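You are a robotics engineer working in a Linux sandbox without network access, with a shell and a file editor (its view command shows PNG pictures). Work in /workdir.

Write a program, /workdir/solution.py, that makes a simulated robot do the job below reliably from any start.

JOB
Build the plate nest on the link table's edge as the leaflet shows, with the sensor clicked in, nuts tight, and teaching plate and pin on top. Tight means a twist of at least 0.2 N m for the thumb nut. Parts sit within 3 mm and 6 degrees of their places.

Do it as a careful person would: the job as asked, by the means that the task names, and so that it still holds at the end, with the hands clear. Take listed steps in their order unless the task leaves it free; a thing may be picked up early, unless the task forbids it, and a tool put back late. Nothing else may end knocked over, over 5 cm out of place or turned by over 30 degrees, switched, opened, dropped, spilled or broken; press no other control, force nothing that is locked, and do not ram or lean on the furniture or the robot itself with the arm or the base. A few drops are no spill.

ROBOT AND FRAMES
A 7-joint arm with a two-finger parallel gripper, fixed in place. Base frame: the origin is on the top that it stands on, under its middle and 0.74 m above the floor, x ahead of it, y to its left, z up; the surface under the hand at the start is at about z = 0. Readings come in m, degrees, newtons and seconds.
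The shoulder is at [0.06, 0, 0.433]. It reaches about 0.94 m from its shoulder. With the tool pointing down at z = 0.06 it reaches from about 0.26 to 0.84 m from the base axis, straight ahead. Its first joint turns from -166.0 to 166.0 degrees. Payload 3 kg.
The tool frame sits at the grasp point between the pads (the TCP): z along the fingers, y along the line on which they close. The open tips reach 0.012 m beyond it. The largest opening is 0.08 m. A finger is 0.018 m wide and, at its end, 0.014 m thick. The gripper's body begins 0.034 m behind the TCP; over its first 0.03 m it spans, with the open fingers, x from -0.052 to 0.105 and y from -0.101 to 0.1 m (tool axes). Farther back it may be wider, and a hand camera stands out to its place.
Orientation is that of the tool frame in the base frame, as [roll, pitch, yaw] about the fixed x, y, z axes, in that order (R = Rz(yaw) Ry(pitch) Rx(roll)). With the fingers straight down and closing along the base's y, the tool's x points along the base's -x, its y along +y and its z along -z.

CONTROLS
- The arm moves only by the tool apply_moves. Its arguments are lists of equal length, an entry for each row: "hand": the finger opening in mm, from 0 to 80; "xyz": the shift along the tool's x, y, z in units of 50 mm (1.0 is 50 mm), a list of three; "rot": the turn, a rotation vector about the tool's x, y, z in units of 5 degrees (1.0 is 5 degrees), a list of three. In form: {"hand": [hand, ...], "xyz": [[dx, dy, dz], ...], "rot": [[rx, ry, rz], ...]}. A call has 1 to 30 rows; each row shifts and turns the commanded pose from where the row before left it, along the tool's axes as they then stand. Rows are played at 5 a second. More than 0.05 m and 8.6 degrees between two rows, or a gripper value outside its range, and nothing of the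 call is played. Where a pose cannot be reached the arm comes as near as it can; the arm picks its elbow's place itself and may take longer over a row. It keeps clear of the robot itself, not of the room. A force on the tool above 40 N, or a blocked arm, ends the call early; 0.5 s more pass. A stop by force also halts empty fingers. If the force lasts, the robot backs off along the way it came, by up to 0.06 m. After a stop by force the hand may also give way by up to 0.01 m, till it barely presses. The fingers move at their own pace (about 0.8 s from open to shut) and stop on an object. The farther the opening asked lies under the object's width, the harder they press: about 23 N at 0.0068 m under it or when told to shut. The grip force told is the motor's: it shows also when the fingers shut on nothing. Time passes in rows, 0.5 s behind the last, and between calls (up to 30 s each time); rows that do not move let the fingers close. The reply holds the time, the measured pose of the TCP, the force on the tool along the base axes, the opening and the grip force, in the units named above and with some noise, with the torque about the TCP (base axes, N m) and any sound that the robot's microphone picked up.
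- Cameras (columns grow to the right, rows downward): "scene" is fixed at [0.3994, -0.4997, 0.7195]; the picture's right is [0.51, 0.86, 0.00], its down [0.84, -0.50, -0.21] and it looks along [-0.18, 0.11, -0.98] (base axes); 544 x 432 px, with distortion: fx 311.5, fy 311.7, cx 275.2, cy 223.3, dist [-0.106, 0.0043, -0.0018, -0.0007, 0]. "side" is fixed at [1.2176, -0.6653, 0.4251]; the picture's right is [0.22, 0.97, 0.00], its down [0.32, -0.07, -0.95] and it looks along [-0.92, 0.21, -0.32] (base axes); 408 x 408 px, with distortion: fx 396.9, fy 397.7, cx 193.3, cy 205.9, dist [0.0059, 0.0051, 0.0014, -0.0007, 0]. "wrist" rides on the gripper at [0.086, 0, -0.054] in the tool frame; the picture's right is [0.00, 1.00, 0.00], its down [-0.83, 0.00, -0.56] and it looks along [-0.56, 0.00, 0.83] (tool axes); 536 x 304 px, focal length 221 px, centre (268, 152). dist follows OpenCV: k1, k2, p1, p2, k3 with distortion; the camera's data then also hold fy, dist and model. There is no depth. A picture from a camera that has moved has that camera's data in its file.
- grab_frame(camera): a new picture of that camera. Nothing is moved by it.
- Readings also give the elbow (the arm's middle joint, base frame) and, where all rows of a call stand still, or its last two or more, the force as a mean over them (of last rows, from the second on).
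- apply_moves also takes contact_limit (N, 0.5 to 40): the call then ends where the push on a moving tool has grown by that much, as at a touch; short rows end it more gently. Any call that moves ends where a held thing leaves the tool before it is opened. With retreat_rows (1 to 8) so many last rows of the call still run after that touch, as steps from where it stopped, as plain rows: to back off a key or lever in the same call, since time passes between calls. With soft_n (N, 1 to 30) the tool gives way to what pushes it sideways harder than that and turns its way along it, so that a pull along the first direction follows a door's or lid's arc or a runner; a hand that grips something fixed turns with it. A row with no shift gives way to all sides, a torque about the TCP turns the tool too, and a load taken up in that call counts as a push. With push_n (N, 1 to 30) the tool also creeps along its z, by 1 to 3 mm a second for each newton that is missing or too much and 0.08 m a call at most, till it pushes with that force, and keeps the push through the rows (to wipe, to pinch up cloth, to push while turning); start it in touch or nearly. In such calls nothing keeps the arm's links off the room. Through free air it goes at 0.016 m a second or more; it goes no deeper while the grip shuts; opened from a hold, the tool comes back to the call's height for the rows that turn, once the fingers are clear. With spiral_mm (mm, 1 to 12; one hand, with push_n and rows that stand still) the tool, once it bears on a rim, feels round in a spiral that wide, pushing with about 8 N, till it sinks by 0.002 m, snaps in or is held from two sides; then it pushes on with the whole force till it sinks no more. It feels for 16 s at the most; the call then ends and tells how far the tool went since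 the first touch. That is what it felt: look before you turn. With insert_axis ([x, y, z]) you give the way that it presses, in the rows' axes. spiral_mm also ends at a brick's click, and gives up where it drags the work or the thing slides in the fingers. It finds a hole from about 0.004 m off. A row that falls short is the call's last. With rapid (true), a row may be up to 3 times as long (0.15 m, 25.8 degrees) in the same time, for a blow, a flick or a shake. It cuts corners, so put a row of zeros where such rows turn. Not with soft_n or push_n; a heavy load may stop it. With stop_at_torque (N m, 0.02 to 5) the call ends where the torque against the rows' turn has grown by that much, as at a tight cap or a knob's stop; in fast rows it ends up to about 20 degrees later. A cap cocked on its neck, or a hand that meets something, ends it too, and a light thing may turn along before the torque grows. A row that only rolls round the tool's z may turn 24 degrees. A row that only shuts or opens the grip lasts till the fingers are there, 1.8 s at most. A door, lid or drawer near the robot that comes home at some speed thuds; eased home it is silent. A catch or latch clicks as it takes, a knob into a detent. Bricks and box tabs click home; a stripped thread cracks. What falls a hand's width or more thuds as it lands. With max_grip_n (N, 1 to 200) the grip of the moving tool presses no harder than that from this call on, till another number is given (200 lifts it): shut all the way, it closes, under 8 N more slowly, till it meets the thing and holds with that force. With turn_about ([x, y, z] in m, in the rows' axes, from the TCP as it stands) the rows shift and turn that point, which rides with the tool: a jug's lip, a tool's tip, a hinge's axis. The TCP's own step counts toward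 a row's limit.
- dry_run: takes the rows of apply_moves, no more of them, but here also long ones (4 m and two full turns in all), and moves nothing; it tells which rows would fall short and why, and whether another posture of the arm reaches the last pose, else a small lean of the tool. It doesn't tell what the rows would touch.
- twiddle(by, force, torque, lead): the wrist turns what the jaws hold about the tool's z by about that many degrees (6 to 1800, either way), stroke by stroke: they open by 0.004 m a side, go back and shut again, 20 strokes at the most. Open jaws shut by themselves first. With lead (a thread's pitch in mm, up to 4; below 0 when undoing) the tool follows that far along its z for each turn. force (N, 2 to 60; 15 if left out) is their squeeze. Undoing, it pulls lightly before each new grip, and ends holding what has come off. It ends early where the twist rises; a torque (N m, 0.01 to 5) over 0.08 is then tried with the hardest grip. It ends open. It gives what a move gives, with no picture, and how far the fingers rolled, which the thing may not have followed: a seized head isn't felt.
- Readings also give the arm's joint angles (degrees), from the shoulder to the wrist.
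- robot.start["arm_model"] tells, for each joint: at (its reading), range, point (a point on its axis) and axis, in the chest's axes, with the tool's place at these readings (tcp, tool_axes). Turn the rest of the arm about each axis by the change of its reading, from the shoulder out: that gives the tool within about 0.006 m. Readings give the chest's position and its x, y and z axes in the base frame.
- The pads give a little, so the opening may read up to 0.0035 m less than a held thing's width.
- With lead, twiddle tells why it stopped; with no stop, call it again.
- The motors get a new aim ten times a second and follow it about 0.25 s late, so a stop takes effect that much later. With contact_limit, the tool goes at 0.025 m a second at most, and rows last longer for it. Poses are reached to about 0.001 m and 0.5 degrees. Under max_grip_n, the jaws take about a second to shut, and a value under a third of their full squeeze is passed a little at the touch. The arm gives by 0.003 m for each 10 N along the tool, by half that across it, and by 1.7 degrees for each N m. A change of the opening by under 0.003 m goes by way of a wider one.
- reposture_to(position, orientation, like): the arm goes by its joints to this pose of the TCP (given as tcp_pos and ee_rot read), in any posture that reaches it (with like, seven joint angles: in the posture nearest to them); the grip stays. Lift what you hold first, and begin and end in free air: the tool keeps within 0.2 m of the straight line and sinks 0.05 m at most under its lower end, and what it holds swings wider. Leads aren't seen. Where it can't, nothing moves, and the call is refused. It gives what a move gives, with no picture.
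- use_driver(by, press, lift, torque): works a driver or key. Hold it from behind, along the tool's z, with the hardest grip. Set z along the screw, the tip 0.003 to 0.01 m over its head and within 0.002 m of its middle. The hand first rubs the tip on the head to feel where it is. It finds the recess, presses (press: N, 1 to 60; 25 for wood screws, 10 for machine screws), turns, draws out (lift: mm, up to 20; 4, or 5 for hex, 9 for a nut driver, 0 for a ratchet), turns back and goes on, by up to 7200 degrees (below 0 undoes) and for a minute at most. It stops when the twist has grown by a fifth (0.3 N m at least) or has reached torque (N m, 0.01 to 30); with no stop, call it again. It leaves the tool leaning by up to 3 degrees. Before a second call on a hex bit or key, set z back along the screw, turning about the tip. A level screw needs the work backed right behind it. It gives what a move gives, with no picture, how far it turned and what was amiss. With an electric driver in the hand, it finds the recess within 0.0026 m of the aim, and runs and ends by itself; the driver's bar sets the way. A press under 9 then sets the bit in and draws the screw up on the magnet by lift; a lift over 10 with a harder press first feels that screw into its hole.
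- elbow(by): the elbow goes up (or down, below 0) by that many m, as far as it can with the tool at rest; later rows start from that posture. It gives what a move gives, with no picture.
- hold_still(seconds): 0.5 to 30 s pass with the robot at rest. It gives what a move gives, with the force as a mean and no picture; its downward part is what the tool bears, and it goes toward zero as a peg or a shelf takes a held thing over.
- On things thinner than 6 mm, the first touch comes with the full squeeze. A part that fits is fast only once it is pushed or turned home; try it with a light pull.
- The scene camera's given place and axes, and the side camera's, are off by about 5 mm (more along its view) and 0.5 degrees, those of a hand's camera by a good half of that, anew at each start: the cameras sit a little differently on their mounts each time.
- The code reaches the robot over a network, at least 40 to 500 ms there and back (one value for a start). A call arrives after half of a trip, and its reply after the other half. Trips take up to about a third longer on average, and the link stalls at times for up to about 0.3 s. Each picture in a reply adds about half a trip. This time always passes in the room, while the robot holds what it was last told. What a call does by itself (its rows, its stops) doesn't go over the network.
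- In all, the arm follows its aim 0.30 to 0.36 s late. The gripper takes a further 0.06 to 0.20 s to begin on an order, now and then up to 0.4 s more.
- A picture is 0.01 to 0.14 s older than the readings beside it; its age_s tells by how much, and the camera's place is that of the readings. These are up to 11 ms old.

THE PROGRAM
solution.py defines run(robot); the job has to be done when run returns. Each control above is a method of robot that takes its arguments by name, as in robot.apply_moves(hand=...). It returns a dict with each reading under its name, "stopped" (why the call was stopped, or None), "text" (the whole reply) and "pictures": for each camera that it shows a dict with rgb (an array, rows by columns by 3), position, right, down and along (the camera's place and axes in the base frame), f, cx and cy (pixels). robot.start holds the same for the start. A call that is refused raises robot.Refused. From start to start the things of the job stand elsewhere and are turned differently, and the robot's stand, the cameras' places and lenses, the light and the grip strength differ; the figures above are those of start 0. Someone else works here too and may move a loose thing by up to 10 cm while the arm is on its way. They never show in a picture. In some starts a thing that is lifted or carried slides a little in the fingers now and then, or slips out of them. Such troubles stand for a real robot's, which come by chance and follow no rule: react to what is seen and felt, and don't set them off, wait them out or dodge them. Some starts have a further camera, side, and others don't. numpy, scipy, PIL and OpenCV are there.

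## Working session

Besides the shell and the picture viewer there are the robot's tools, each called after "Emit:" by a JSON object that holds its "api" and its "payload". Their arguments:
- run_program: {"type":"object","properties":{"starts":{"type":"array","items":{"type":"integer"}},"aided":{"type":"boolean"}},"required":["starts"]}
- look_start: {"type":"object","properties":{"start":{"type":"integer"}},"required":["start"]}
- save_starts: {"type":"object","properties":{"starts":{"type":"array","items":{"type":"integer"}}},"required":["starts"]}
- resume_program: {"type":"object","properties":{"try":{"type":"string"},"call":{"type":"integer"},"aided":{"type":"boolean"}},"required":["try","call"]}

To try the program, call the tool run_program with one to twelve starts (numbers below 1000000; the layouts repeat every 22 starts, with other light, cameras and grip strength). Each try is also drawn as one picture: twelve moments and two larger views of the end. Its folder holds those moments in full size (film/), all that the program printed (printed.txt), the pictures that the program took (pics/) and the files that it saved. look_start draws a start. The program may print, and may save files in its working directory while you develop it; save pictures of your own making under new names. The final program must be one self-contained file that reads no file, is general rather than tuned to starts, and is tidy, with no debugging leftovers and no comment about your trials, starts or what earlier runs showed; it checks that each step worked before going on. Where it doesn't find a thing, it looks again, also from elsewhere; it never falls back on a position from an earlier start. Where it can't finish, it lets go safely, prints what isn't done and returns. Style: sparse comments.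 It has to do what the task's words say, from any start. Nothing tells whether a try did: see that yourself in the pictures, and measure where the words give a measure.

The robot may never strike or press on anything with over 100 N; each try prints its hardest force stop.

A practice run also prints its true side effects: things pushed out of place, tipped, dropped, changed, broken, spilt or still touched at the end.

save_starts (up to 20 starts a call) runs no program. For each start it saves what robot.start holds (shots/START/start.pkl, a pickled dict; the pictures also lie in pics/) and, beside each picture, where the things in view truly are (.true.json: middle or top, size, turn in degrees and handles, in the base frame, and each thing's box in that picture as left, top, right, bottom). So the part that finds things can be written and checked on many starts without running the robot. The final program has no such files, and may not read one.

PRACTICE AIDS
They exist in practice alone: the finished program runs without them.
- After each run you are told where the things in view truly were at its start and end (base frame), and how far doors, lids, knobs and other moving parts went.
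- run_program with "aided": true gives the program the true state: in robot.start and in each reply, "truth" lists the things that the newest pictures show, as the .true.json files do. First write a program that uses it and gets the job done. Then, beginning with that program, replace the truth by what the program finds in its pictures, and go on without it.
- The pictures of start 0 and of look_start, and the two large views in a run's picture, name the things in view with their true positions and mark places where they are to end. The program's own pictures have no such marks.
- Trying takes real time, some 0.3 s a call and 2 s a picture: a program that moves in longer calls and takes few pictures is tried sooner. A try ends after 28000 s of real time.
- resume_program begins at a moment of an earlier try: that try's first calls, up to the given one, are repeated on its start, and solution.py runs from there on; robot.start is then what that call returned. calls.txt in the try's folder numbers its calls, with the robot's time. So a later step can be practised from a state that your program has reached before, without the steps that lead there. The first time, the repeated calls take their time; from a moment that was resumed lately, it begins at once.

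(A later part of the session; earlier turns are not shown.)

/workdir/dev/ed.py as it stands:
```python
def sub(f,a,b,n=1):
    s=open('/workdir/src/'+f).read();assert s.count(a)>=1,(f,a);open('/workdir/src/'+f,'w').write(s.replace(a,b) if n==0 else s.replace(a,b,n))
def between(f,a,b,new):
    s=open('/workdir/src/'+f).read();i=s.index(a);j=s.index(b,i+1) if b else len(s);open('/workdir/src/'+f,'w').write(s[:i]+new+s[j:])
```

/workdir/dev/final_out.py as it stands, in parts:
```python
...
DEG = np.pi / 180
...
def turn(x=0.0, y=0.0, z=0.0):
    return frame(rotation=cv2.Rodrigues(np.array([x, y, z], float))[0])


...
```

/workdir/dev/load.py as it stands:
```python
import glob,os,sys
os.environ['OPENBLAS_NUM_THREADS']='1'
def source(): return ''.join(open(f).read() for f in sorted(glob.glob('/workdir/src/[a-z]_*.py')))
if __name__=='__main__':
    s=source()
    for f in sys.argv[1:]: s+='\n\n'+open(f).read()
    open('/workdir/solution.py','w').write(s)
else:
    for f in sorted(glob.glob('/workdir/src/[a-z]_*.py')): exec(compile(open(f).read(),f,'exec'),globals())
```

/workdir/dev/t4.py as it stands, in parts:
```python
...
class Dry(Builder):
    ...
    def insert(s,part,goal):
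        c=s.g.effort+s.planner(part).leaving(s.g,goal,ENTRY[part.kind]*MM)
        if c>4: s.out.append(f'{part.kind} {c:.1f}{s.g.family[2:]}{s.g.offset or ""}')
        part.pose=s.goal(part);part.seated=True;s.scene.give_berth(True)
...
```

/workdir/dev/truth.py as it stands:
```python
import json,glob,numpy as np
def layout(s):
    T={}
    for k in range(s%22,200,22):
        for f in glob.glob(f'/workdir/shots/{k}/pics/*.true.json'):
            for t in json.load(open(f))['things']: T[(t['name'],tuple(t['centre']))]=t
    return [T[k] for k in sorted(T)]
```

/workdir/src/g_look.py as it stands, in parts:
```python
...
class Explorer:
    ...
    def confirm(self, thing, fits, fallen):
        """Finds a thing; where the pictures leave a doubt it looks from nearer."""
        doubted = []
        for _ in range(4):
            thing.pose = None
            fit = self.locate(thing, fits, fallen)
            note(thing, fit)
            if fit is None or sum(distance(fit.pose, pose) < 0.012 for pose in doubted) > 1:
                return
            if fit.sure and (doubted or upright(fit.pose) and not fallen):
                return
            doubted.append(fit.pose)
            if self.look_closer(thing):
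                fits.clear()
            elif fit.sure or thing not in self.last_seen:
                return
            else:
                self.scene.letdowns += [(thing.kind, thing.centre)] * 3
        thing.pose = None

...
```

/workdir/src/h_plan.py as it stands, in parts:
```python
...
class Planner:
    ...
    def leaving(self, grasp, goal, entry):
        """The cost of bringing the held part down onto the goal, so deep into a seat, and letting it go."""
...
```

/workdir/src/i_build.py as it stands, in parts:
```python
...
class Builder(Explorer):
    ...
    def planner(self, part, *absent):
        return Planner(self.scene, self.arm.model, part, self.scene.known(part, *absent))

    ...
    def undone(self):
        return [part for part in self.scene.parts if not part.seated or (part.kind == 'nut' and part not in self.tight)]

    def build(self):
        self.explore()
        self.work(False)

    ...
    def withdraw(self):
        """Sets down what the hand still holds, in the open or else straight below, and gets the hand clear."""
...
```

```bash
cd /workdir && grep -E "third black|pin " runs/024_start102/notes.txt | cut -c1-170; python3 - <<'E'
import sys;sys.path.insert(0,'dev')
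from truth import layout
for t in layout(14): print(t)
E
```

```text
[16] third black guide e0.26 c0.81 px78 at [106.  200.8  -0. ] up1.00
[16] pin e0.46 c0.80 px373 at [405.6 171.8   0. ] up1.00
[42] OUT third black guide inf None None
[42] NUDGE third black guide None None
[333] PLAN third black guide inf None
[333] OUT third black guide inf None None
[333] PLAN third black guide inf None
[333] OUT third black guide inf None None
[333] NUDGE third black guide None (44, array([0.065625, 0.      , 0.      ]))
[337] hover third black guide e0.11 c0.50 px107 at [104.7 201.9   0. ] up1.00 1 [-1.3  1.1  0. ]
[337] TROUBLE the third black guide is not where it was
[337] third black guide e0.32 c0.68 px96 at [ 83.5 172.1  10.9] up-0.00
[337] third black guide e0.17 c0.89 px147 at [ 68.  200.7  10.9] up0.00
[337] third black guide e0.14 c0.86 px160 at [ -4.3 197.7  10.9] up-0.00
[337] third black guide None
[340] third black guide e0.20 c0.81 px204 at [-41.7 171.9  10.9] up-0.00
[340] third black guide e0.16 c0.89 px99 at [ 58.3 200.6  42.6] up-1.00
[340] third black guide e0.15 c0.86 px130 at [  9.2 198.   10.9] up-0.00
[340] third black guide None
[343] third black guide e0.15 c0.77 px42 at [110.5 124.4   0. ] up1.00
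[343] third black guide e0.22 c0.37 px15 at [152.3 105.3  10.9] up-0.00
[343] third black guide e0.19 c0.36 px67 at [316.9 401.   29.5] up0.00
[345] third black guide e0.52 c0.96 px376 at [412.1 259.4  10.9] up0.00
[345] PLAN third black guide inf None
[345] OUT third black guide inf None None
[345] OUT pin 0.4 (False, (0, 0, 0), 0.0) None
[348] hover pin e0.45 c0.65 px134 at [406.3 171.8   0. ] up1.00 1 [ 0.7 -0.   0. ]
[350] at pin e0.50 c0.70 px399 at [4.062e+02 1.718e+02 4.000e-01] up1.00 [-0.1  0.   0.4] arm [ 0.7  0.6 -0.4]
[360] PLAN third black guide inf None
[360] OUT third black guide 6.5 (True, (-10, 3, 0), 0.0) None
[364] hover third black guide e0.56 c0.97 px385 at [412.8 258.9  10.9] up0.00 1 [-0.   0.4 -0. ]
[366] at third black guide e0.49 c0.99 px963 at [413.1 258.9  10.6] up0.00 [ 0.3 -0.  -0.3] arm [-1.4  0.8 -2.4]
[381] PLAN third black guide 9.9 ((-34, 11, 0), 0.0)
[381] OUT third black guide 3.7 (False, (-34, 0, 0), 0.0) None
[384] hover third black guide e0.54 c0.98 px689 at [ 45.7 384.8  10.9] up-0.00 2 [ 0.8 -0.3 -0. ]
[386] at third black guide e0.51 c0.99 px1174 at [ 45.5 384.6  10.7] up-0.00 [-0.1 -0.2 -0.2] arm [ 0.3  1.  -0.4]
[397] PLAN third black guide 0.5 ((0, 0, 0), 0.0)
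[401] hover third black guide e0.61 c0.97 px375 at [ 40.3 401.1  -0. ] up1.00 1 [ 0.4  1.1 -0. ]
[403] at third black guide e0.56 c0.99 px998 at [ 4.010e+01  4.012e+02 -1.000e-01] up1.00 [-0.2  0.  -0.1] arm [ 0.3 -0.3  0.1]
[413] seat third black guide e0.58 c0.94 px371 at [611.8 340.4  67.8] up1.00 [0.  0.7 0.1] 0.5 proud e0.41 [ 0.3 -0.5  1.6]
[429] PLAN pin 1.2 ((5, 0, 0), 0.0)
[433] hover pin e0.33 c0.35 px126 at [520.4 440.3  -0. ] up1.00 1 [ 0.5  0.3 -0. ]
[435] at pin e0.47 c0.51 px377 at [5.203e+02 4.405e+02 3.000e-01] up1.00 [-0.2  0.2  0.3] arm [-0.6 -0.4  0.3]
[445] seat pin e0.45 c0.59 px74 at [549.7 299.5 111.5] up1.00 [-0.5 -0.2 -0.3] 0.2 proud e0.39 [-0.6 -0.   2.5]
{'name': 'corner guide', 'centre': [0.267, 0.265, 0.022], 'size': [0.022, 0.022, 0.043], 'yaw': 102.0, 'tilt': 0, 'foot_top_z': [0.0, 0.043], 'box': [209, 200, 222, 215]}
{'name': 'corner guide', 'centre': [0.394, 0.422, 0.022], 'size': [0.022, 0.022, 0.043], 'yaw': -28.0, 'tilt': 0, 'foot_top_z': [0.0, 0.043], 'box': [170, 272, 186, 284]}
{'name': 'corner guide', 'centre': [0.415, 0.238, 0.011], 'size': [0.022, 0.022, 0.043], 'yaw': -70.0, 'tilt': 90, 'foot_top_z': [0.0, 0.022], 'box': [153, 208, 167, 224]}
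{'name': 'corner guide', 'centre': [0.465, 0.451, 0.022], 'size': [0.022, 0.022, 0.043], 'yaw': -163.0, 'tilt': 0, 'foot_top_z': [0.0, 0.043], 'box': [142, 291, 160, 305]}
{'name': 'height spacer', 'centre': [0.741, 0.345, 0.009], 'size': [0.086, 0.044, 0.018], 'yaw': 175.0, 'tilt': 0, 'foot_top_z': [0.0, 0.018], 'box': [28, 274, 65, 302]}
{'name': 'leaflet', 'centre': [0.554, -0.008, 0.133], 'size': [0.42, 0.193, 0.265], 'yaw': -178.0, 'tilt': 0, 'foot_top_z': [0.0, 0.265], 'box': [165, 63, 320, 209]}
{'name': 'nest deck', 'centre': [0.851, 0.18, 0.005], 'size': [0.15, 0.107, 0.01], 'yaw': -86.0, 'tilt': 0, 'foot_top_z': [0.0, 0.01], 'box': [-5, 213, 32, 274]}
{'name': 'parts holder', 'centre': [0.25, 0.38, 0.01], 'size': [0.2, 0.1, 0.019], 'yaw': 180.0, 'tilt': 0, 'foot_top_z': [0.0, 0.019], 'box': [189, 218, 276, 279]}
{'name': 'plate sensor', 'centre': [0.122, 0.443, 0.018], 'size': [0.016, 0.016, 0.036], 'yaw': 141.0, 'tilt': 0, 'foot_top_z': [0.0, 0.036], 'box': [286, 250, 292, 260]}
{'name': 'teaching pin', 'centre': [0.406, 0.172, 0.025], 'size': [0.016, 0.016, 0.05], 'yaw': -50.0, 'tilt': 0, 'foot_top_z': [0.0, 0.05], 'box': [153, 187, 163, 198]}
{'name': 'teaching plate', 'centre': [0.295, 0.167, 0.015], 'size': [0.128, 0.086, 0.03], 'yaw': -178.0, 'tilt': 0, 'foot_top_z': [0.0, 0.03], 'box': [174, 165, 225, 204]}
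{'name': 'thumb nut', 'centre': [0.172, 0.476, 0.009], 'size': [0.027, 0.027, 0.017], 'yaw': 54.0, 'tilt': 0, 'foot_top_z': [0.0, 0.017], 'box': [268, 268, 279, 280]}
{'name': 'thumb nut', 'centre': [0.493, 0.343, 0.009], 'size': [0.027, 0.027, 0.017], 'yaw': -164.0, 'tilt': 0, 'foot_top_z': [0.0, 0.017], 'box': [131, 255, 143, 267]}
```

```bash
cd /workdir && cat > /tmp/e7.py <<'E'
exec(open('/tmp/ed.py').read())
sub('g_look.py','''            elif fit.sure or thing not in self.last_seen:
                return
            else:
                self.scene.letdowns += [(thing.kind, thing.centre)] * 3
''','''            elif fit.sure or thing not in self.scene.parts or (fallen and thing not in self.last_seen):
                return
            elif fallen:
                self.scene.letdowns += [(thing.kind, thing.centre)] * 3
            else:
                break
''')
E
python3 /tmp/e7.py; cat > dev/x_turned.py <<'E'
_plain=run
def run(robot):
    old=pickle.load(open('/workdir/runs/024_start105/log.pkl','rb'))['start']
    same=np.allclose(old['pictures']['scene']['position'],robot.start['pictures']['scene']['position'],atol=1e-5)
    if not same: return _plain(robot)
    print('TURNED GUIDE TEST')
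    b=Builder(robot);insert,check,undone=b.insert,b.check_seat,b.undone;done=set()
    b.undone=lambda:[p for p in undone() if p.kind not in('nut','sensor','pin')]
    def wrong(part,goal):
        if part.name in('red guide','second black guide') and part not in done:
            done.add(part);pl=b.planner(part)
            goal=min((goal@turn(z=a*DEG) for a in(90,-90)),key=lambda g:pl.leaving(part,g,.012))
            if part.name!='red guide':
                def blind(p,**k): p.seated=True;b.check_seat=check
                b.check_seat=blind
        return insert(part,goal)
    b.insert=wrong
    try: b.build()
    except Hopeless as e: print('Stop',e)
    b.withdraw();print(undone())
E
python3 dev/final.py; python3 dev/load.py dev/x_turned.py dev/rec.py; cp -r src bak/src_027
```

```text
unused __repr__
2276 lines; 0 over 120; longest 120
```

Emit:
{"api": "run_program", "payload": {"starts": [105,112,113,114,115,116,117,118,119,120,121,122]}}

```text
start 105: the program ran to its end; ended at 535 s after 219 calls; force stops 0; side effects: none; picture: runs/027_start105/film.png
truly, at the start (base frame, m): height spacer middle [0.54, -0.309, 0.009], turned 163.0 degrees; nest deck middle [0.64, -0.448, 0.005], turned -94.0 degrees; corner guide middle [0.339, -0.24, 0.022], turned -175.0 degrees; corner guide middle [0.355, -0.005, 0.022], turned 5.0 degrees; corner guide middle [0.296, 0.289, 0.022], turned -165.0 degrees; corner guide middle [0.207, 0.253, 0.022], turned 100.0 degrees; teaching plate middle [0.203, -0.052, 0.015], turned -151.0 degrees; teaching pin middle [0.27, 0.245, 0.025], turned -24.0 degrees; plate sensor middle [0.414, 0.112, 0.018], turned -106.0 degrees; thumb nut middle [0.265, -0.213, 0.009], turned 52.0 degrees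; thumb nut middle [0.666, -0.16, 0.009], turned -84.0 degrees; leaflet middle [0.233, -0.41, 0.133], turned 143.0 degrees
truly, at the end (base frame, m): height spacer middle [0.425, -0.141, 0.061], turned 135.0 degrees; nest deck middle [0.424, -0.141, 0.075], turned 135.0 degrees; corner guide middle [0.352, -0.127, 0.09], turned 135.0 degrees; corner guide middle [0.439, -0.214, 0.09], turned -135.0 degrees; corner guide middle [0.496, -0.156, 0.09], turned -45.0 degrees; corner guide middle [0.409, -0.069, 0.09], turned 45.0 degrees; teaching plate middle [0.424, -0.141, 0.116], turned -45.0 degrees; teaching pin middle [0.27, 0.245, 0.025], turned -24.0 degrees; plate sensor middle [0.414, 0.112, 0.018], turned -106.0 degrees; thumb nut middle [0.265, -0.213, 0.009], turned 52.0 degrees; thumb nut middle [0.666, -0.16, 0.009], turned -84.0 degrees; leaflet middle [0.233, -0.41, 0.133], turned 143.0 degrees; parts holder middle [0.269, 0.127, 0.01], turned 135.0 degrees
TURNED GUIDE TEST
Trying again: the red guide is not right down in its place.
Trying again: the plate does not go in.
Trying again: the plate does not go in.
Trying again: the second black guide is not right down in its place.
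[sensor, first nut, second nut, pin]
cpu 42 real 696 calls 219

start 112: the program ran to its end; ended at 606 s after 302 calls; force stops 0; side effects: none; picture: runs/027_start112/film.png
truly, at the start (base frame, m): height spacer middle [0.838, -0.138, 0.009], turned -143.0 degrees; nest deck middle [0.768, -0.329, 0.005], turned 157.0 degrees; corner guide middle [0.729, 0.067, 0.022], turned 158.0 degrees; corner guide middle [0.477, -0.181, 0.022], turned 99.0 degrees; corner guide middle [0.653, 0.059, 0.022], turned 11.0 degrees; corner guide middle [0.422, 0.312, 0.022], turned -15.0 degrees; teaching plate middle [0.382, 0.036, 0.015], turned 149.0 degrees; teaching pin middle [0.759, -0.096, 0.025], turned 168.0 degrees; plate sensor middle [0.263, 0.291, 0.018], turned 162.0 degrees; thumb nut middle [0.73, -0.048, 0.009], turned 21.0 degrees; thumb nut middle [0.661, -0.063, 0.009], turned 109.0 degrees; parts holder middle [0.445, 0.163, 0.01], turned 135.0 degrees
truly, at the end (base frame, m): height spacer middle [0.601, -0.106, 0.061], turned 135.0 degrees; nest deck middle [0.601, -0.106, 0.075], turned 135.0 degrees; corner guide middle [0.585, -0.034, 0.089], turned 45.0 degrees; corner guide middle [0.616, -0.178, 0.089], turned -135.0 degrees; corner guide middle [0.528, -0.091, 0.089], turned 135.0 degrees; corner guide middle [0.673, -0.121, 0.089], turned -45.0 degrees; teaching plate middle [0.6, -0.106, 0.116], turned 135.0 degrees; teaching pin middle [0.6, -0.106, 0.136], turned 154.0 degrees; plate sensor middle [0.601, -0.106, 0.063], turned 42.0 degrees; thumb nut middle [0.58, -0.085, 0.088], turned -72.0 degrees; thumb nut middle [0.622, -0.127, 0.088], turned 167.0 degrees; leaflet middle [0.432, -0.374, 0.133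], turned 142.0 degrees; parts holder middle [0.445, 0.163, 0.01], turned 135.0 degrees
The plate nest is built.
cpu 25 real 588 calls 302

start 113: the program ran to its end; ended at 646 s after 314 calls; force stops 0; side effects: none; picture: runs/027_start113/film.png
truly, at the start (base frame, m): height spacer middle [0.401, 0.275, 0.009], turned -47.0 degrees; nest deck middle [0.289, 0.089, 0.005], turned -157.0 degrees; corner guide middle [0.374, 0.463, 0.022], turned -50.0 degrees; corner guide middle [0.444, 0.505, 0.022], turned -13.0 degrees; corner guide middle [0.263, 0.758, 0.022], turned -93.0 degrees; corner guide middle [0.502, 0.722, 0.022], turned 167.0 degrees; teaching plate middle [0.171, 0.63, 0.015], turned 30.0 degrees; teaching pin middle [0.483, 0.651, 0.025], turned 73.0 degrees; plate sensor middle [0.318, 0.594, 0.018], turned 77.0 degrees; thumb nut middle [0.428, 0.588, 0.009], turned 100.0 degrees; thumb nut middle [0.436, 0.378, 0.009], turned 10.0 degrees
truly, at the end (base frame, m): height spacer middle [0.3, 0.45, 0.061], turned -90.0 degrees; nest deck middle [0.3, 0.45, 0.075], turned -90.0 degrees; corner guide middle [0.26, 0.512, 0.089], turned 90.0 degrees; corner guide middle [0.259, 0.388, 0.089], turned 180.0 degrees; corner guide middle [0.341, 0.511, 0.089], turned 0.0 degrees; corner guide middle [0.34, 0.388, 0.089], turned -90.0 degrees; teaching plate middle [0.299, 0.449, 0.116], turned 90.0 degrees; teaching pin middle [0.299, 0.449, 0.136], turned 72.0 degrees; plate sensor middle [0.3, 0.45, 0.063], turned 93.0 degrees; thumb nut middle [0.3, 0.48, 0.088], turned 103.0 degrees; thumb nut middle [0.3, 0.42, 0.088], turned -54.0 degrees; leaflet middle [-0.038, 0.485, 0.133], turned 94.0 degrees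; parts holder middle [0.38, 0.75, 0.01], turned 90.0 degrees
The plate nest is built.
cpu 20 real 620 calls 314

start 114: the program ran to its end; ended at 720 s after 319 calls; force stops 0; side effects: none; picture: runs/027_start114/film.png
truly, at the start (base frame, m): height spacer middle [0.316, -0.474, 0.009], turned 48.0 degrees; nest deck middle [0.235, -0.754, 0.005], turned 31.0 degrees; corner guide middle [0.092, -0.537, 0.022], turned -71.0 degrees; corner guide middle [0.226, -0.133, 0.022], turned 99.0 degrees; corner guide middle [0.444, -0.533, 0.022], turned -100.0 degrees; corner guide middle [0.31, -0.377, 0.022], turned -173.0 degrees; teaching plate middle [0.16, -0.287, 0.015], turned -115.0 degrees; teaching pin middle [0.135, -0.531, 0.025], turned -1.0 degrees; plate sensor middle [0.436, -0.169, 0.018], turned -89.0 degrees; thumb nut middle [0.428, -0.335, 0.009], turned 89.0 degrees; thumb nut middle [0.408, -0.457, 0.009], turned -26.0 degrees; leaflet middle [-0.05, -0.487, 0.133], turned 87.0 degrees
truly, at the end (base frame, m): height spacer middle [0.25, -0.5, 0.061], turned 90.0 degrees; nest deck middle [0.25, -0.5, 0.075], turned -90.0 degrees; corner guide middle [0.209, -0.439, 0.089], turned 90.0 degrees; corner guide middle [0.21, -0.562, 0.09], turned -180.0 degrees; corner guide middle [0.291, -0.562, 0.09], turned -90.0 degrees; corner guide middle [0.29, -0.438, 0.089], turned 1.0 degrees; teaching plate middle [0.249, -0.5, 0.116], turned -90.0 degrees; teaching pin middle [0.25, -0.5, 0.136], turned -30.0 degrees; plate sensor middle [0.25, -0.5, 0.063], turned -104.0 degrees; thumb nut middle [0.25, -0.53, 0.088], turned 64.0 degrees; thumb nut middle [0.25, -0.47, 0.088], turned -8.0 degrees; leaflet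 middle [-0.05, -0.487, 0.133], turned 87.0 degrees; parts holder middle [0.33, -0.2, 0.01], turned 90.0 degrees
Trying again: the deck could not be got at.
Trying again: the deck is not where it was.
The plate nest is built.
cpu 27 real 709 calls 319

start 115: the program ran to its end; ended at 664 s after 305 calls; force stops 0; side effects: none; picture: runs/027_start115/film.png
truly, at the start (base frame, m): height spacer middle [0.679, -0.086, 0.009], turned 58.0 degrees; nest deck middle [0.808, -0.267, 0.005], turned -64.0 degrees; corner guide middle [0.57, 0.083, 0.022], turned 120.0 degrees; corner guide middle [0.537, 0.044, 0.022], turned 121.0 degrees; corner guide middle [0.383, 0.356, 0.022], turned 157.0 degrees; corner guide middle [0.583, 0.195, 0.022], turned 116.0 degrees; teaching plate middle [0.296, -0.002, 0.015], turned 133.0 degrees; teaching pin middle [0.44, 0.05, 0.025], turned 156.0 degrees; plate sensor middle [0.438, -0.044, 0.018], turned -172.0 degrees; thumb nut middle [0.623, -0.026, 0.009], turned -144.0 degrees; thumb nut middle [0.492, 0.259, 0.009], turned 58.0 degrees; parts holder middle [0.445, 0.163, 0.01], turned 135.0 degrees
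truly, at the end (base frame, m): height spacer middle [0.601, -0.106, 0.061], turned -45.0 degrees; nest deck middle [0.601, -0.106, 0.075], turned 135.0 degrees; corner guide middle [0.529, -0.091, 0.089], turned 135.0 degrees; corner guide middle [0.616, -0.178, 0.089], turned -135.0 degrees; corner guide middle [0.586, -0.034, 0.089], turned 45.0 degrees; corner guide middle [0.674, -0.121, 0.089], turned -45.0 degrees; teaching plate middle [0.601, -0.107, 0.116], turned 135.0 degrees; teaching pin middle [0.601, -0.107, 0.136], turned 135.0 degrees; plate sensor middle [0.601, -0.106, 0.063], turned -154.0 degrees; thumb nut middle [0.622, -0.127, 0.088], turned -93.0 degrees; thumb nut middle [0.58, -0.085, 0.088], turned -27.0 degrees; leaflet middle [0.34, -0.311, 0.133], turned 130.0 degrees; parts holder middle [0.445, 0.163, 0.01], turned 135.0 degrees
The plate nest is built.
cpu 32 real 649 calls 305

start 116: the program ran to its end; ended at 767 s after 322 calls; force stops 0; side effects: none; picture: runs/027_start116/film.png
truly, at the start (base frame, m): height spacer middle [0.729, 0.489, 0.009], turned -101.0 degrees; nest deck middle [0.76, 0.339, 0.005], turned -173.0 degrees; corner guide middle [0.018, 0.375, 0.022], turned 170.0 degrees; corner guide middle [0.457, 0.208, 0.022], turned 123.0 degrees; corner guide middle [0.398, 0.524, 0.022], turned 115.0 degrees; corner guide middle [0.33, 0.355, 0.022], turned -40.0 degrees; teaching plate middle [0.507, 0.474, 0.015], turned -163.0 degrees; teaching pin middle [0.223, 0.561, 0.025], turned 29.0 degrees; plate sensor middle [0.288, 0.368, 0.018], turned 76.0 degrees; thumb nut middle [0.632, 0.481, 0.009], turned 73.0 degrees; thumb nut middle [0.264, 0.287, 0.009], turned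 -47.0 degrees; leaflet middle [0.541, 0.041, 0.133], turned -172.0 degrees
truly, at the end (base frame, m): height spacer middle [0.501, 0.35, 0.061], turned 0.0 degrees; nest deck middle [0.5, 0.35, 0.075], turned 179.0 degrees; corner guide middle [0.439, 0.391, 0.089], turned 89.0 degrees; corner guide middle [0.561, 0.308, 0.089], turned -91.0 degrees; corner guide middle [0.438, 0.31, 0.089], turned 179.0 degrees; corner guide middle [0.563, 0.389, 0.089], turned -1.0 degrees; teaching plate middle [0.5, 0.35, 0.116], turned 179.0 degrees; teaching pin middle [0.5, 0.35, 0.136], turned 30.0 degrees; plate sensor middle [0.5, 0.35, 0.063], turned -29.0 degrees; thumb nut middle [0.47, 0.35, 0.088], turned 58.0 degrees; thumb nut middle [0.53, 0.35, 0.088], turned -63.0 degrees; leaflet middle [0.541, 0.041, 0.133], turned -172.0 degrees; parts holder middle [0.193, 0.505, 0.01], turned 180.0 degrees
The plate nest is built.
cpu 34 real 767 calls 322

start 117: the program ran to its end; ended at 676 s after 330 calls; force stops 0; side effects: none; picture: runs/027_start117/film.png
truly, at the start (base frame, m): height spacer middle [0.792, -0.064, 0.009], turned 174.0 degrees; nest deck middle [0.63, -0.293, 0.005], turned 137.0 degrees; corner guide middle [0.636, 0.156, 0.022], turned -76.0 degrees; corner guide middle [0.458, 0.315, 0.022], turned 4.0 degrees; corner guide middle [0.469, 0.052, 0.022], turned -60.0 degrees; corner guide middle [0.248, 0.109, 0.022], turned 8.0 degrees; teaching plate middle [0.301, -0.035, 0.015], turned 141.0 degrees; teaching pin middle [0.592, -0.036, 0.025], turned 12.0 degrees; plate sensor middle [0.672, -0.006, 0.018], turned -139.0 degrees; thumb nut middle [0.543, 0.201, 0.009], turned -126.0 degrees; thumb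 nut middle [0.491, 0.252, 0.009], turned -129.0 degrees; parts holder middle [0.41, 0.198, 0.01], turned 135.0 degrees
truly, at the end (base frame, m): height spacer middle [0.566, -0.071, 0.061], turned 135.0 degrees; nest deck middle [0.565, -0.071, 0.075], turned 135.0 degrees; corner guide middle [0.493, -0.056, 0.089], turned 135.0 degrees; corner guide middle [0.58, -0.143, 0.089], turned -135.0 degrees; corner guide middle [0.55, 0.001, 0.089], turned 45.0 degrees; corner guide middle [0.637, -0.086, 0.089], turned -44.0 degrees; teaching plate middle [0.564, -0.071, 0.116], turned 135.0 degrees; teaching pin middle [0.564, -0.071, 0.136], turned 134.0 degrees; plate sensor middle [0.566, -0.071, 0.063], turned -153.0 degrees; thumb nut middle [0.544, -0.05, 0.088], turned -147.0 degrees; thumb nut middle [0.587, -0.092, 0.088], turned 119.0 degrees; leaflet middle [0.423, -0.354, 0.133], turned 134.0 degrees; parts holder middle [0.41, 0.198, 0.01], turned 135.0 degrees
Trying again: the arm was stopped on its way.
The plate nest is built.
cpu 35 real 662 calls 330

start 118: the program ran to its end; ended at 638 s after 308 calls; force stops 0; side effects: none; picture: runs/027_start118/film.png
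truly, at the start (base frame, m): height spacer middle [0.77, -0.073, 0.009], turned 64.0 degrees; nest deck middle [0.693, -0.442, 0.005], turned 75.0 degrees; corner guide middle [0.58, 0.154, 0.022], turned -85.0 degrees; corner guide middle [0.496, 0.252, 0.022], turned -74.0 degrees; corner guide middle [0.605, 0.081, 0.022], turned -6.0 degrees; corner guide middle [0.655, 0.133, 0.022], turned 5.0 degrees; teaching plate middle [0.339, 0.021, 0.015], turned 176.0 degrees; teaching pin middle [0.408, 0.345, 0.025], turned 167.0 degrees; plate sensor middle [0.613, -0.01, 0.018], turned 48.0 degrees; thumb nut middle [0.67, -0.043, 0.009], turned -11.0 degrees; thumb nut middle [0.516, 0.085, 0.009], turned 78.0 degrees; leaflet middle [0.358, -0.309, 0.133], turned 145.0 degrees; parts holder middle [0.41, 0.198, 0.01], turned 135.0 degrees
truly, at the end (base frame, m): height spacer middle [0.566, -0.071, 0.061], turned -45.0 degrees; nest deck middle [0.566, -0.071, 0.075], turned 135.0 degrees; corner guide middle [0.551, 0.001, 0.089], turned 45.0 degrees; corner guide middle [0.581, -0.143, 0.089], turned -135.0 degrees; corner guide middle [0.493, -0.056, 0.089], turned 135.0 degrees; corner guide middle [0.638, -0.086, 0.089], turned -45.0 degrees; teaching plate middle [0.565, -0.072, 0.116], turned 135.0 degrees; teaching pin middle [0.565, -0.071, 0.136], turned 166.0 degrees; plate sensor middle [0.566, -0.071, 0.063], turned -58.0 degrees; thumb nut middle [0.544, -0.05, 0.088], turned 9.0 degrees; thumb nut middle [0.587, -0.092, 0.088], turned 18.0 degrees; leaflet middle [0.358, -0.309, 0.133], turned 145.0 degrees; parts holder middle [0.41, 0.198, 0.01], turned 135.0 degrees
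The plate nest is built.
cpu 24 real 606 calls 308

start 119: the program ran to its end; ended at 642 s after 315 calls; force stops 0; side effects: none; picture: runs/027_start119/film.png
truly, at the start (base frame, m): height spacer middle [0.823, -0.323, 0.009], turned -107.0 degrees; nest deck middle [0.727, -0.137, 0.005], turned 141.0 degrees; corner guide middle [0.741, -0.012, 0.022], turned -76.0 degrees; corner guide middle [0.597, 0.108, 0.022], turned 129.0 degrees; corner guide middle [0.692, 0.053, 0.022], turned 90.0 degrees; corner guide middle [0.639, 0.071, 0.022], turned 54.0 degrees; teaching plate middle [0.354, -0.073, 0.015], turned -9.0 degrees; teaching pin middle [0.653, -0.011, 0.025], turned 98.0 degrees; plate sensor middle [0.31, 0.059, 0.018], turned 79.0 degrees; thumb nut middle [0.549, 0.21, 0.009], turned -58.0 degrees; thumb nut middle [0.445, 0.313, 0.009], turned -130.0 degrees; parts holder middle [0.445, 0.163, 0.01], turned 135.0 degrees
truly, at the end (base frame, m): height spacer middle [0.601, -0.106, 0.061], turned 136.0 degrees; nest deck middle [0.601, -0.106, 0.075], turned 135.0 degrees; corner guide middle [0.673, -0.121, 0.089], turned -45.0 degrees; corner guide middle [0.615, -0.178, 0.089], turned -135.0 degrees; corner guide middle [0.586, -0.033, 0.089], turned 45.0 degrees; corner guide middle [0.529, -0.09, 0.089], turned 135.0 degrees; teaching plate middle [0.6, -0.106, 0.116], turned -45.0 degrees; teaching pin middle [0.599, -0.106, 0.136], turned 98.0 degrees; plate sensor middle [0.601, -0.106, 0.063], turned 34.0 degrees; thumb nut middle [0.58, -0.085, 0.088], turned -133.0 degrees; thumb nut middle [0.622, -0.127, 0.088], turned -144.0 degrees; parts holder middle [0.445, 0.163, 0.01], turned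 135.0 degrees; leaflet middle [0.471, -0.417, 0.133], turned 128.0 degrees
The plate nest is built.
cpu 30 real 657 calls 315

start 120: the program ran to its end; ended at 877 s after 351 calls; force stops 0; side effects: none; picture: runs/027_start120/film.png
truly, at the start (base frame, m): height spacer middle [0.451, 0.044, 0.009], turned 8.0 degrees; nest deck middle [0.268, 0.019, 0.005], turned -143.0 degrees; corner guide middle [0.582, 0.267, 0.022], turned -172.0 degrees; corner guide middle [0.565, 0.357, 0.022], turned 0.0 degrees; corner guide middle [0.677, 0.22, 0.022], turned -146.0 degrees; corner guide middle [0.602, 0.102, 0.022], turned 142.0 degrees; teaching plate middle [0.541, 0.486, 0.015], turned 130.0 degrees; teaching pin middle [0.568, 0.162, 0.025], turned -42.0 degrees; plate sensor middle [0.642, 0.501, 0.018], turned 27.0 degrees; thumb nut middle [0.522, 0.227, 0.009], turned -131.0 degrees; thumb nut middle [0.817, 0.319, 0.009], turned 23.0 degrees; leaflet middle [0.326, 0.546, 0.133], turned 41.0 degrees
truly, at the end (base frame, m): height spacer middle [0.46, 0.248, 0.061], turned 46.0 degrees; nest deck middle [0.459, 0.248, 0.075], turned -135.0 degrees; corner guide middle [0.474, 0.32, 0.089], turned 45.0 degrees; corner guide middle [0.387, 0.232, 0.089], turned 135.0 degrees; corner guide middle [0.445, 0.176, 0.089], turned -134.0 degrees; corner guide middle [0.531, 0.263, 0.089], turned -45.0 degrees; teaching plate middle [0.459, 0.249, 0.116], turned 45.0 degrees; teaching pin middle [0.459, 0.249, 0.136], turned -89.0 degrees; plate sensor middle [0.46, 0.247, 0.063], turned 72.0 degrees; thumb nut middle [0.438, 0.226, 0.088], turned 84.0 degrees; thumb nut middle [0.481, 0.269, 0.088], turned 8.0 degrees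; leaflet middle [0.326, 0.546, 0.133], turned 41.0 degrees; parts holder middle [0.728, 0.403, 0.01], turned 45.0 degrees
Trying again: the deck does not go in.
Trying again: the arm was stopped on its way.
The plate nest is built.
cpu 32 real 790 calls 351

start 121: the program ran to its end; ended at 663 s after 322 calls; force stops 0; side effects: none; picture: runs/027_start121/film.png
truly, at the start (base frame, m): height spacer middle [0.508, -0.684, 0.009], turned 88.0 degrees; nest deck middle [0.357, -0.667, 0.005], turned -133.0 degrees; corner guide middle [0.491, -0.371, 0.022], turned -21.0 degrees; corner guide middle [0.522, -0.179, 0.022], turned -14.0 degrees; corner guide middle [0.405, -0.361, 0.022], turned -84.0 degrees; corner guide middle [0.32, -0.228, 0.022], turned -117.0 degrees; teaching plate middle [0.387, 0.104, 0.015], turned -176.0 degrees; teaching pin middle [0.225, -0.031, 0.025], turned 169.0 degrees; plate sensor middle [0.258, -0.071, 0.018], turned 172.0 degrees; thumb nut middle [0.163, -0.202, 0.009], turned -100.0 degrees; thumb nut middle [0.548, -0.489, 0.009], turned -148.0 degrees; leaflet middle [0.096, -0.475, 0.133], turned 79.0 degrees; parts holder middle [0.43, -0.1, 0.01], turned 90.0 degrees
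truly, at the end (base frame, m): height spacer middle [0.35, -0.4, 0.061], turned 90.0 degrees; nest deck middle [0.35, -0.4, 0.075], turned 90.0 degrees; corner guide middle [0.391, -0.339, 0.089], turned 0.0 degrees; corner guide middle [0.31, -0.462, 0.089], turned -180.0 degrees; corner guide middle [0.31, -0.339, 0.09], turned 91.0 degrees; corner guide middle [0.391, -0.462, 0.089], turned -90.0 degrees; teaching plate middle [0.351, -0.4, 0.116], turned 90.0 degrees; teaching pin middle [0.352, -0.4, 0.136], turned -28.0 degrees; plate sensor middle [0.35, -0.4, 0.063], turned -129.0 degrees; thumb nut middle [0.35, -0.43, 0.088], turned -35.0 degrees; thumb nut middle [0.35, -0.37, 0.088], turned -116.0 degrees; leaflet middle [0.096, -0.475, 0.133], turned 79.0 degrees; parts holder middle [0.43, -0.1, 0.01], turned 90.0 degrees
The plate nest is built.
cpu 32 real 659 calls 322

start 122: the program ran to its end; ended at 727 s after 331 calls; force stops 0; side effects: none; picture: runs/027_start122/film.png
truly, at the start (base frame, m): height spacer middle [0.705, -0.063, 0.009], turned -151.0 degrees; nest deck middle [0.743, -0.276, 0.005], turned -70.0 degrees; corner guide middle [0.457, 0.041, 0.022], turned -72.0 degrees; corner guide middle [0.216, 0.145, 0.022], turned 99.0 degrees; corner guide middle [0.658, -0.007, 0.022], turned -143.0 degrees; corner guide middle [0.615, -0.041, 0.022], turned 161.0 degrees; teaching plate middle [0.315, 0.086, 0.015], turned 135.0 degrees; teaching pin middle [0.569, 0.107, 0.025], turned -120.0 degrees; plate sensor middle [0.422, 0.063, 0.018], turned -143.0 degrees; thumb nut middle [0.255, 0.188, 0.009], turned -89.0 degrees; thumb nut middle [0.631, 0.124, 0.009], turned 81.0 degrees; parts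 holder middle [0.41, 0.198, 0.01], turned 135.0 degrees
truly, at the end (base frame, m): height spacer middle [0.566, -0.071, 0.061], turned 135.0 degrees; nest deck middle [0.566, -0.071, 0.075], turned 135.0 degrees; corner guide middle [0.638, -0.086, 0.089], turned -45.0 degrees; corner guide middle [0.581, -0.143, 0.089], turned -135.0 degrees; corner guide middle [0.551, 0.001, 0.089], turned 45.0 degrees; corner guide middle [0.494, -0.056, 0.089], turned 135.0 degrees; teaching plate middle [0.566, -0.07, 0.116], turned 135.0 degrees; teaching pin middle [0.566, -0.07, 0.136], turned -135.0 degrees; plate sensor middle [0.566, -0.071, 0.063], turned 97.0 degrees; thumb nut middle [0.587, -0.092, 0.088], turned 91.0 degrees; thumb nut middle [0.544, -0.05, 0.088], turned 95.0 degrees; leaflet middle [0.359, -0.34, 0.133], turned 139.0 degrees; parts holder middle [0.41, 0.198, 0.01], turned 135.0 degrees
The plate nest is built.
cpu 24 real 734 calls 331
```

```bash
cd /workdir && cat dev/final.py && diff -r src bak/src_027 && echo same && python3 dev/final.py write && wc solution.py && ls
```

```text
import glob,re,ast,builtins
s=''.join(open(f).read() for f in sorted(glob.glob('/workdir/src/[a-z]_*.py')))
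s=re.sub(r'(?m)^ *(note|checkpoint)\(.*\n','',s)
s=re.sub(r"\n    def __repr__\(self\):\n        return f'e\{self.edge.*\n",'',s)
t=ast.parse(s)
assert not re.search(r'note\(|twist_of|checkpoint|pickle|open\(',s)
open('/workdir/dev/final_out.py','w').write(s)
names=re.findall(r'\w+',s)
import collections;c=collections.Counter(names)
for n in ast.walk(t):
    if isinstance(n,(ast.FunctionDef,ast.ClassDef)) and c[n.name]<2: print('unused',n.name)
    if isinstance(n,ast.FunctionDef):
        st={x.id for x in ast.walk(n) if isinstance(x,ast.Name) and isinstance(x.ctx,ast.Store)}|{a.arg for a in n.args.args}
        ld={x.id for x in ast.walk(n) if isinstance(x,ast.Name) and isinstance(x.ctx,ast.Load)}
        if st-ld-{'_','self'}: print('unused local',n.name,st-ld-{'_','self'})
for n in t.body:
    if isinstance(n,ast.Assign):
        for x in ast.walk(n.targets[0]):
            if isinstance(x,ast.Name) and c[x.id]<2: print('unused',x.id)
L=s.split('\n');print(len(L),'lines;',sum(len(l)>120 for l in L),'over 120; longest',max(map(len,L)))
import sys
if 'write' in sys.argv: open('/workdir/solution.py','w').write(s)
if 'long' in sys.argv:
    for l in L:
        if len(l)>120: print(l)
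same
unused __repr__
2276 lines; 0 over 120; longest 120
  2275  14348 116452 solution.py
bak
dev
pics
runs
shots
solution.py
src
start0
view
```

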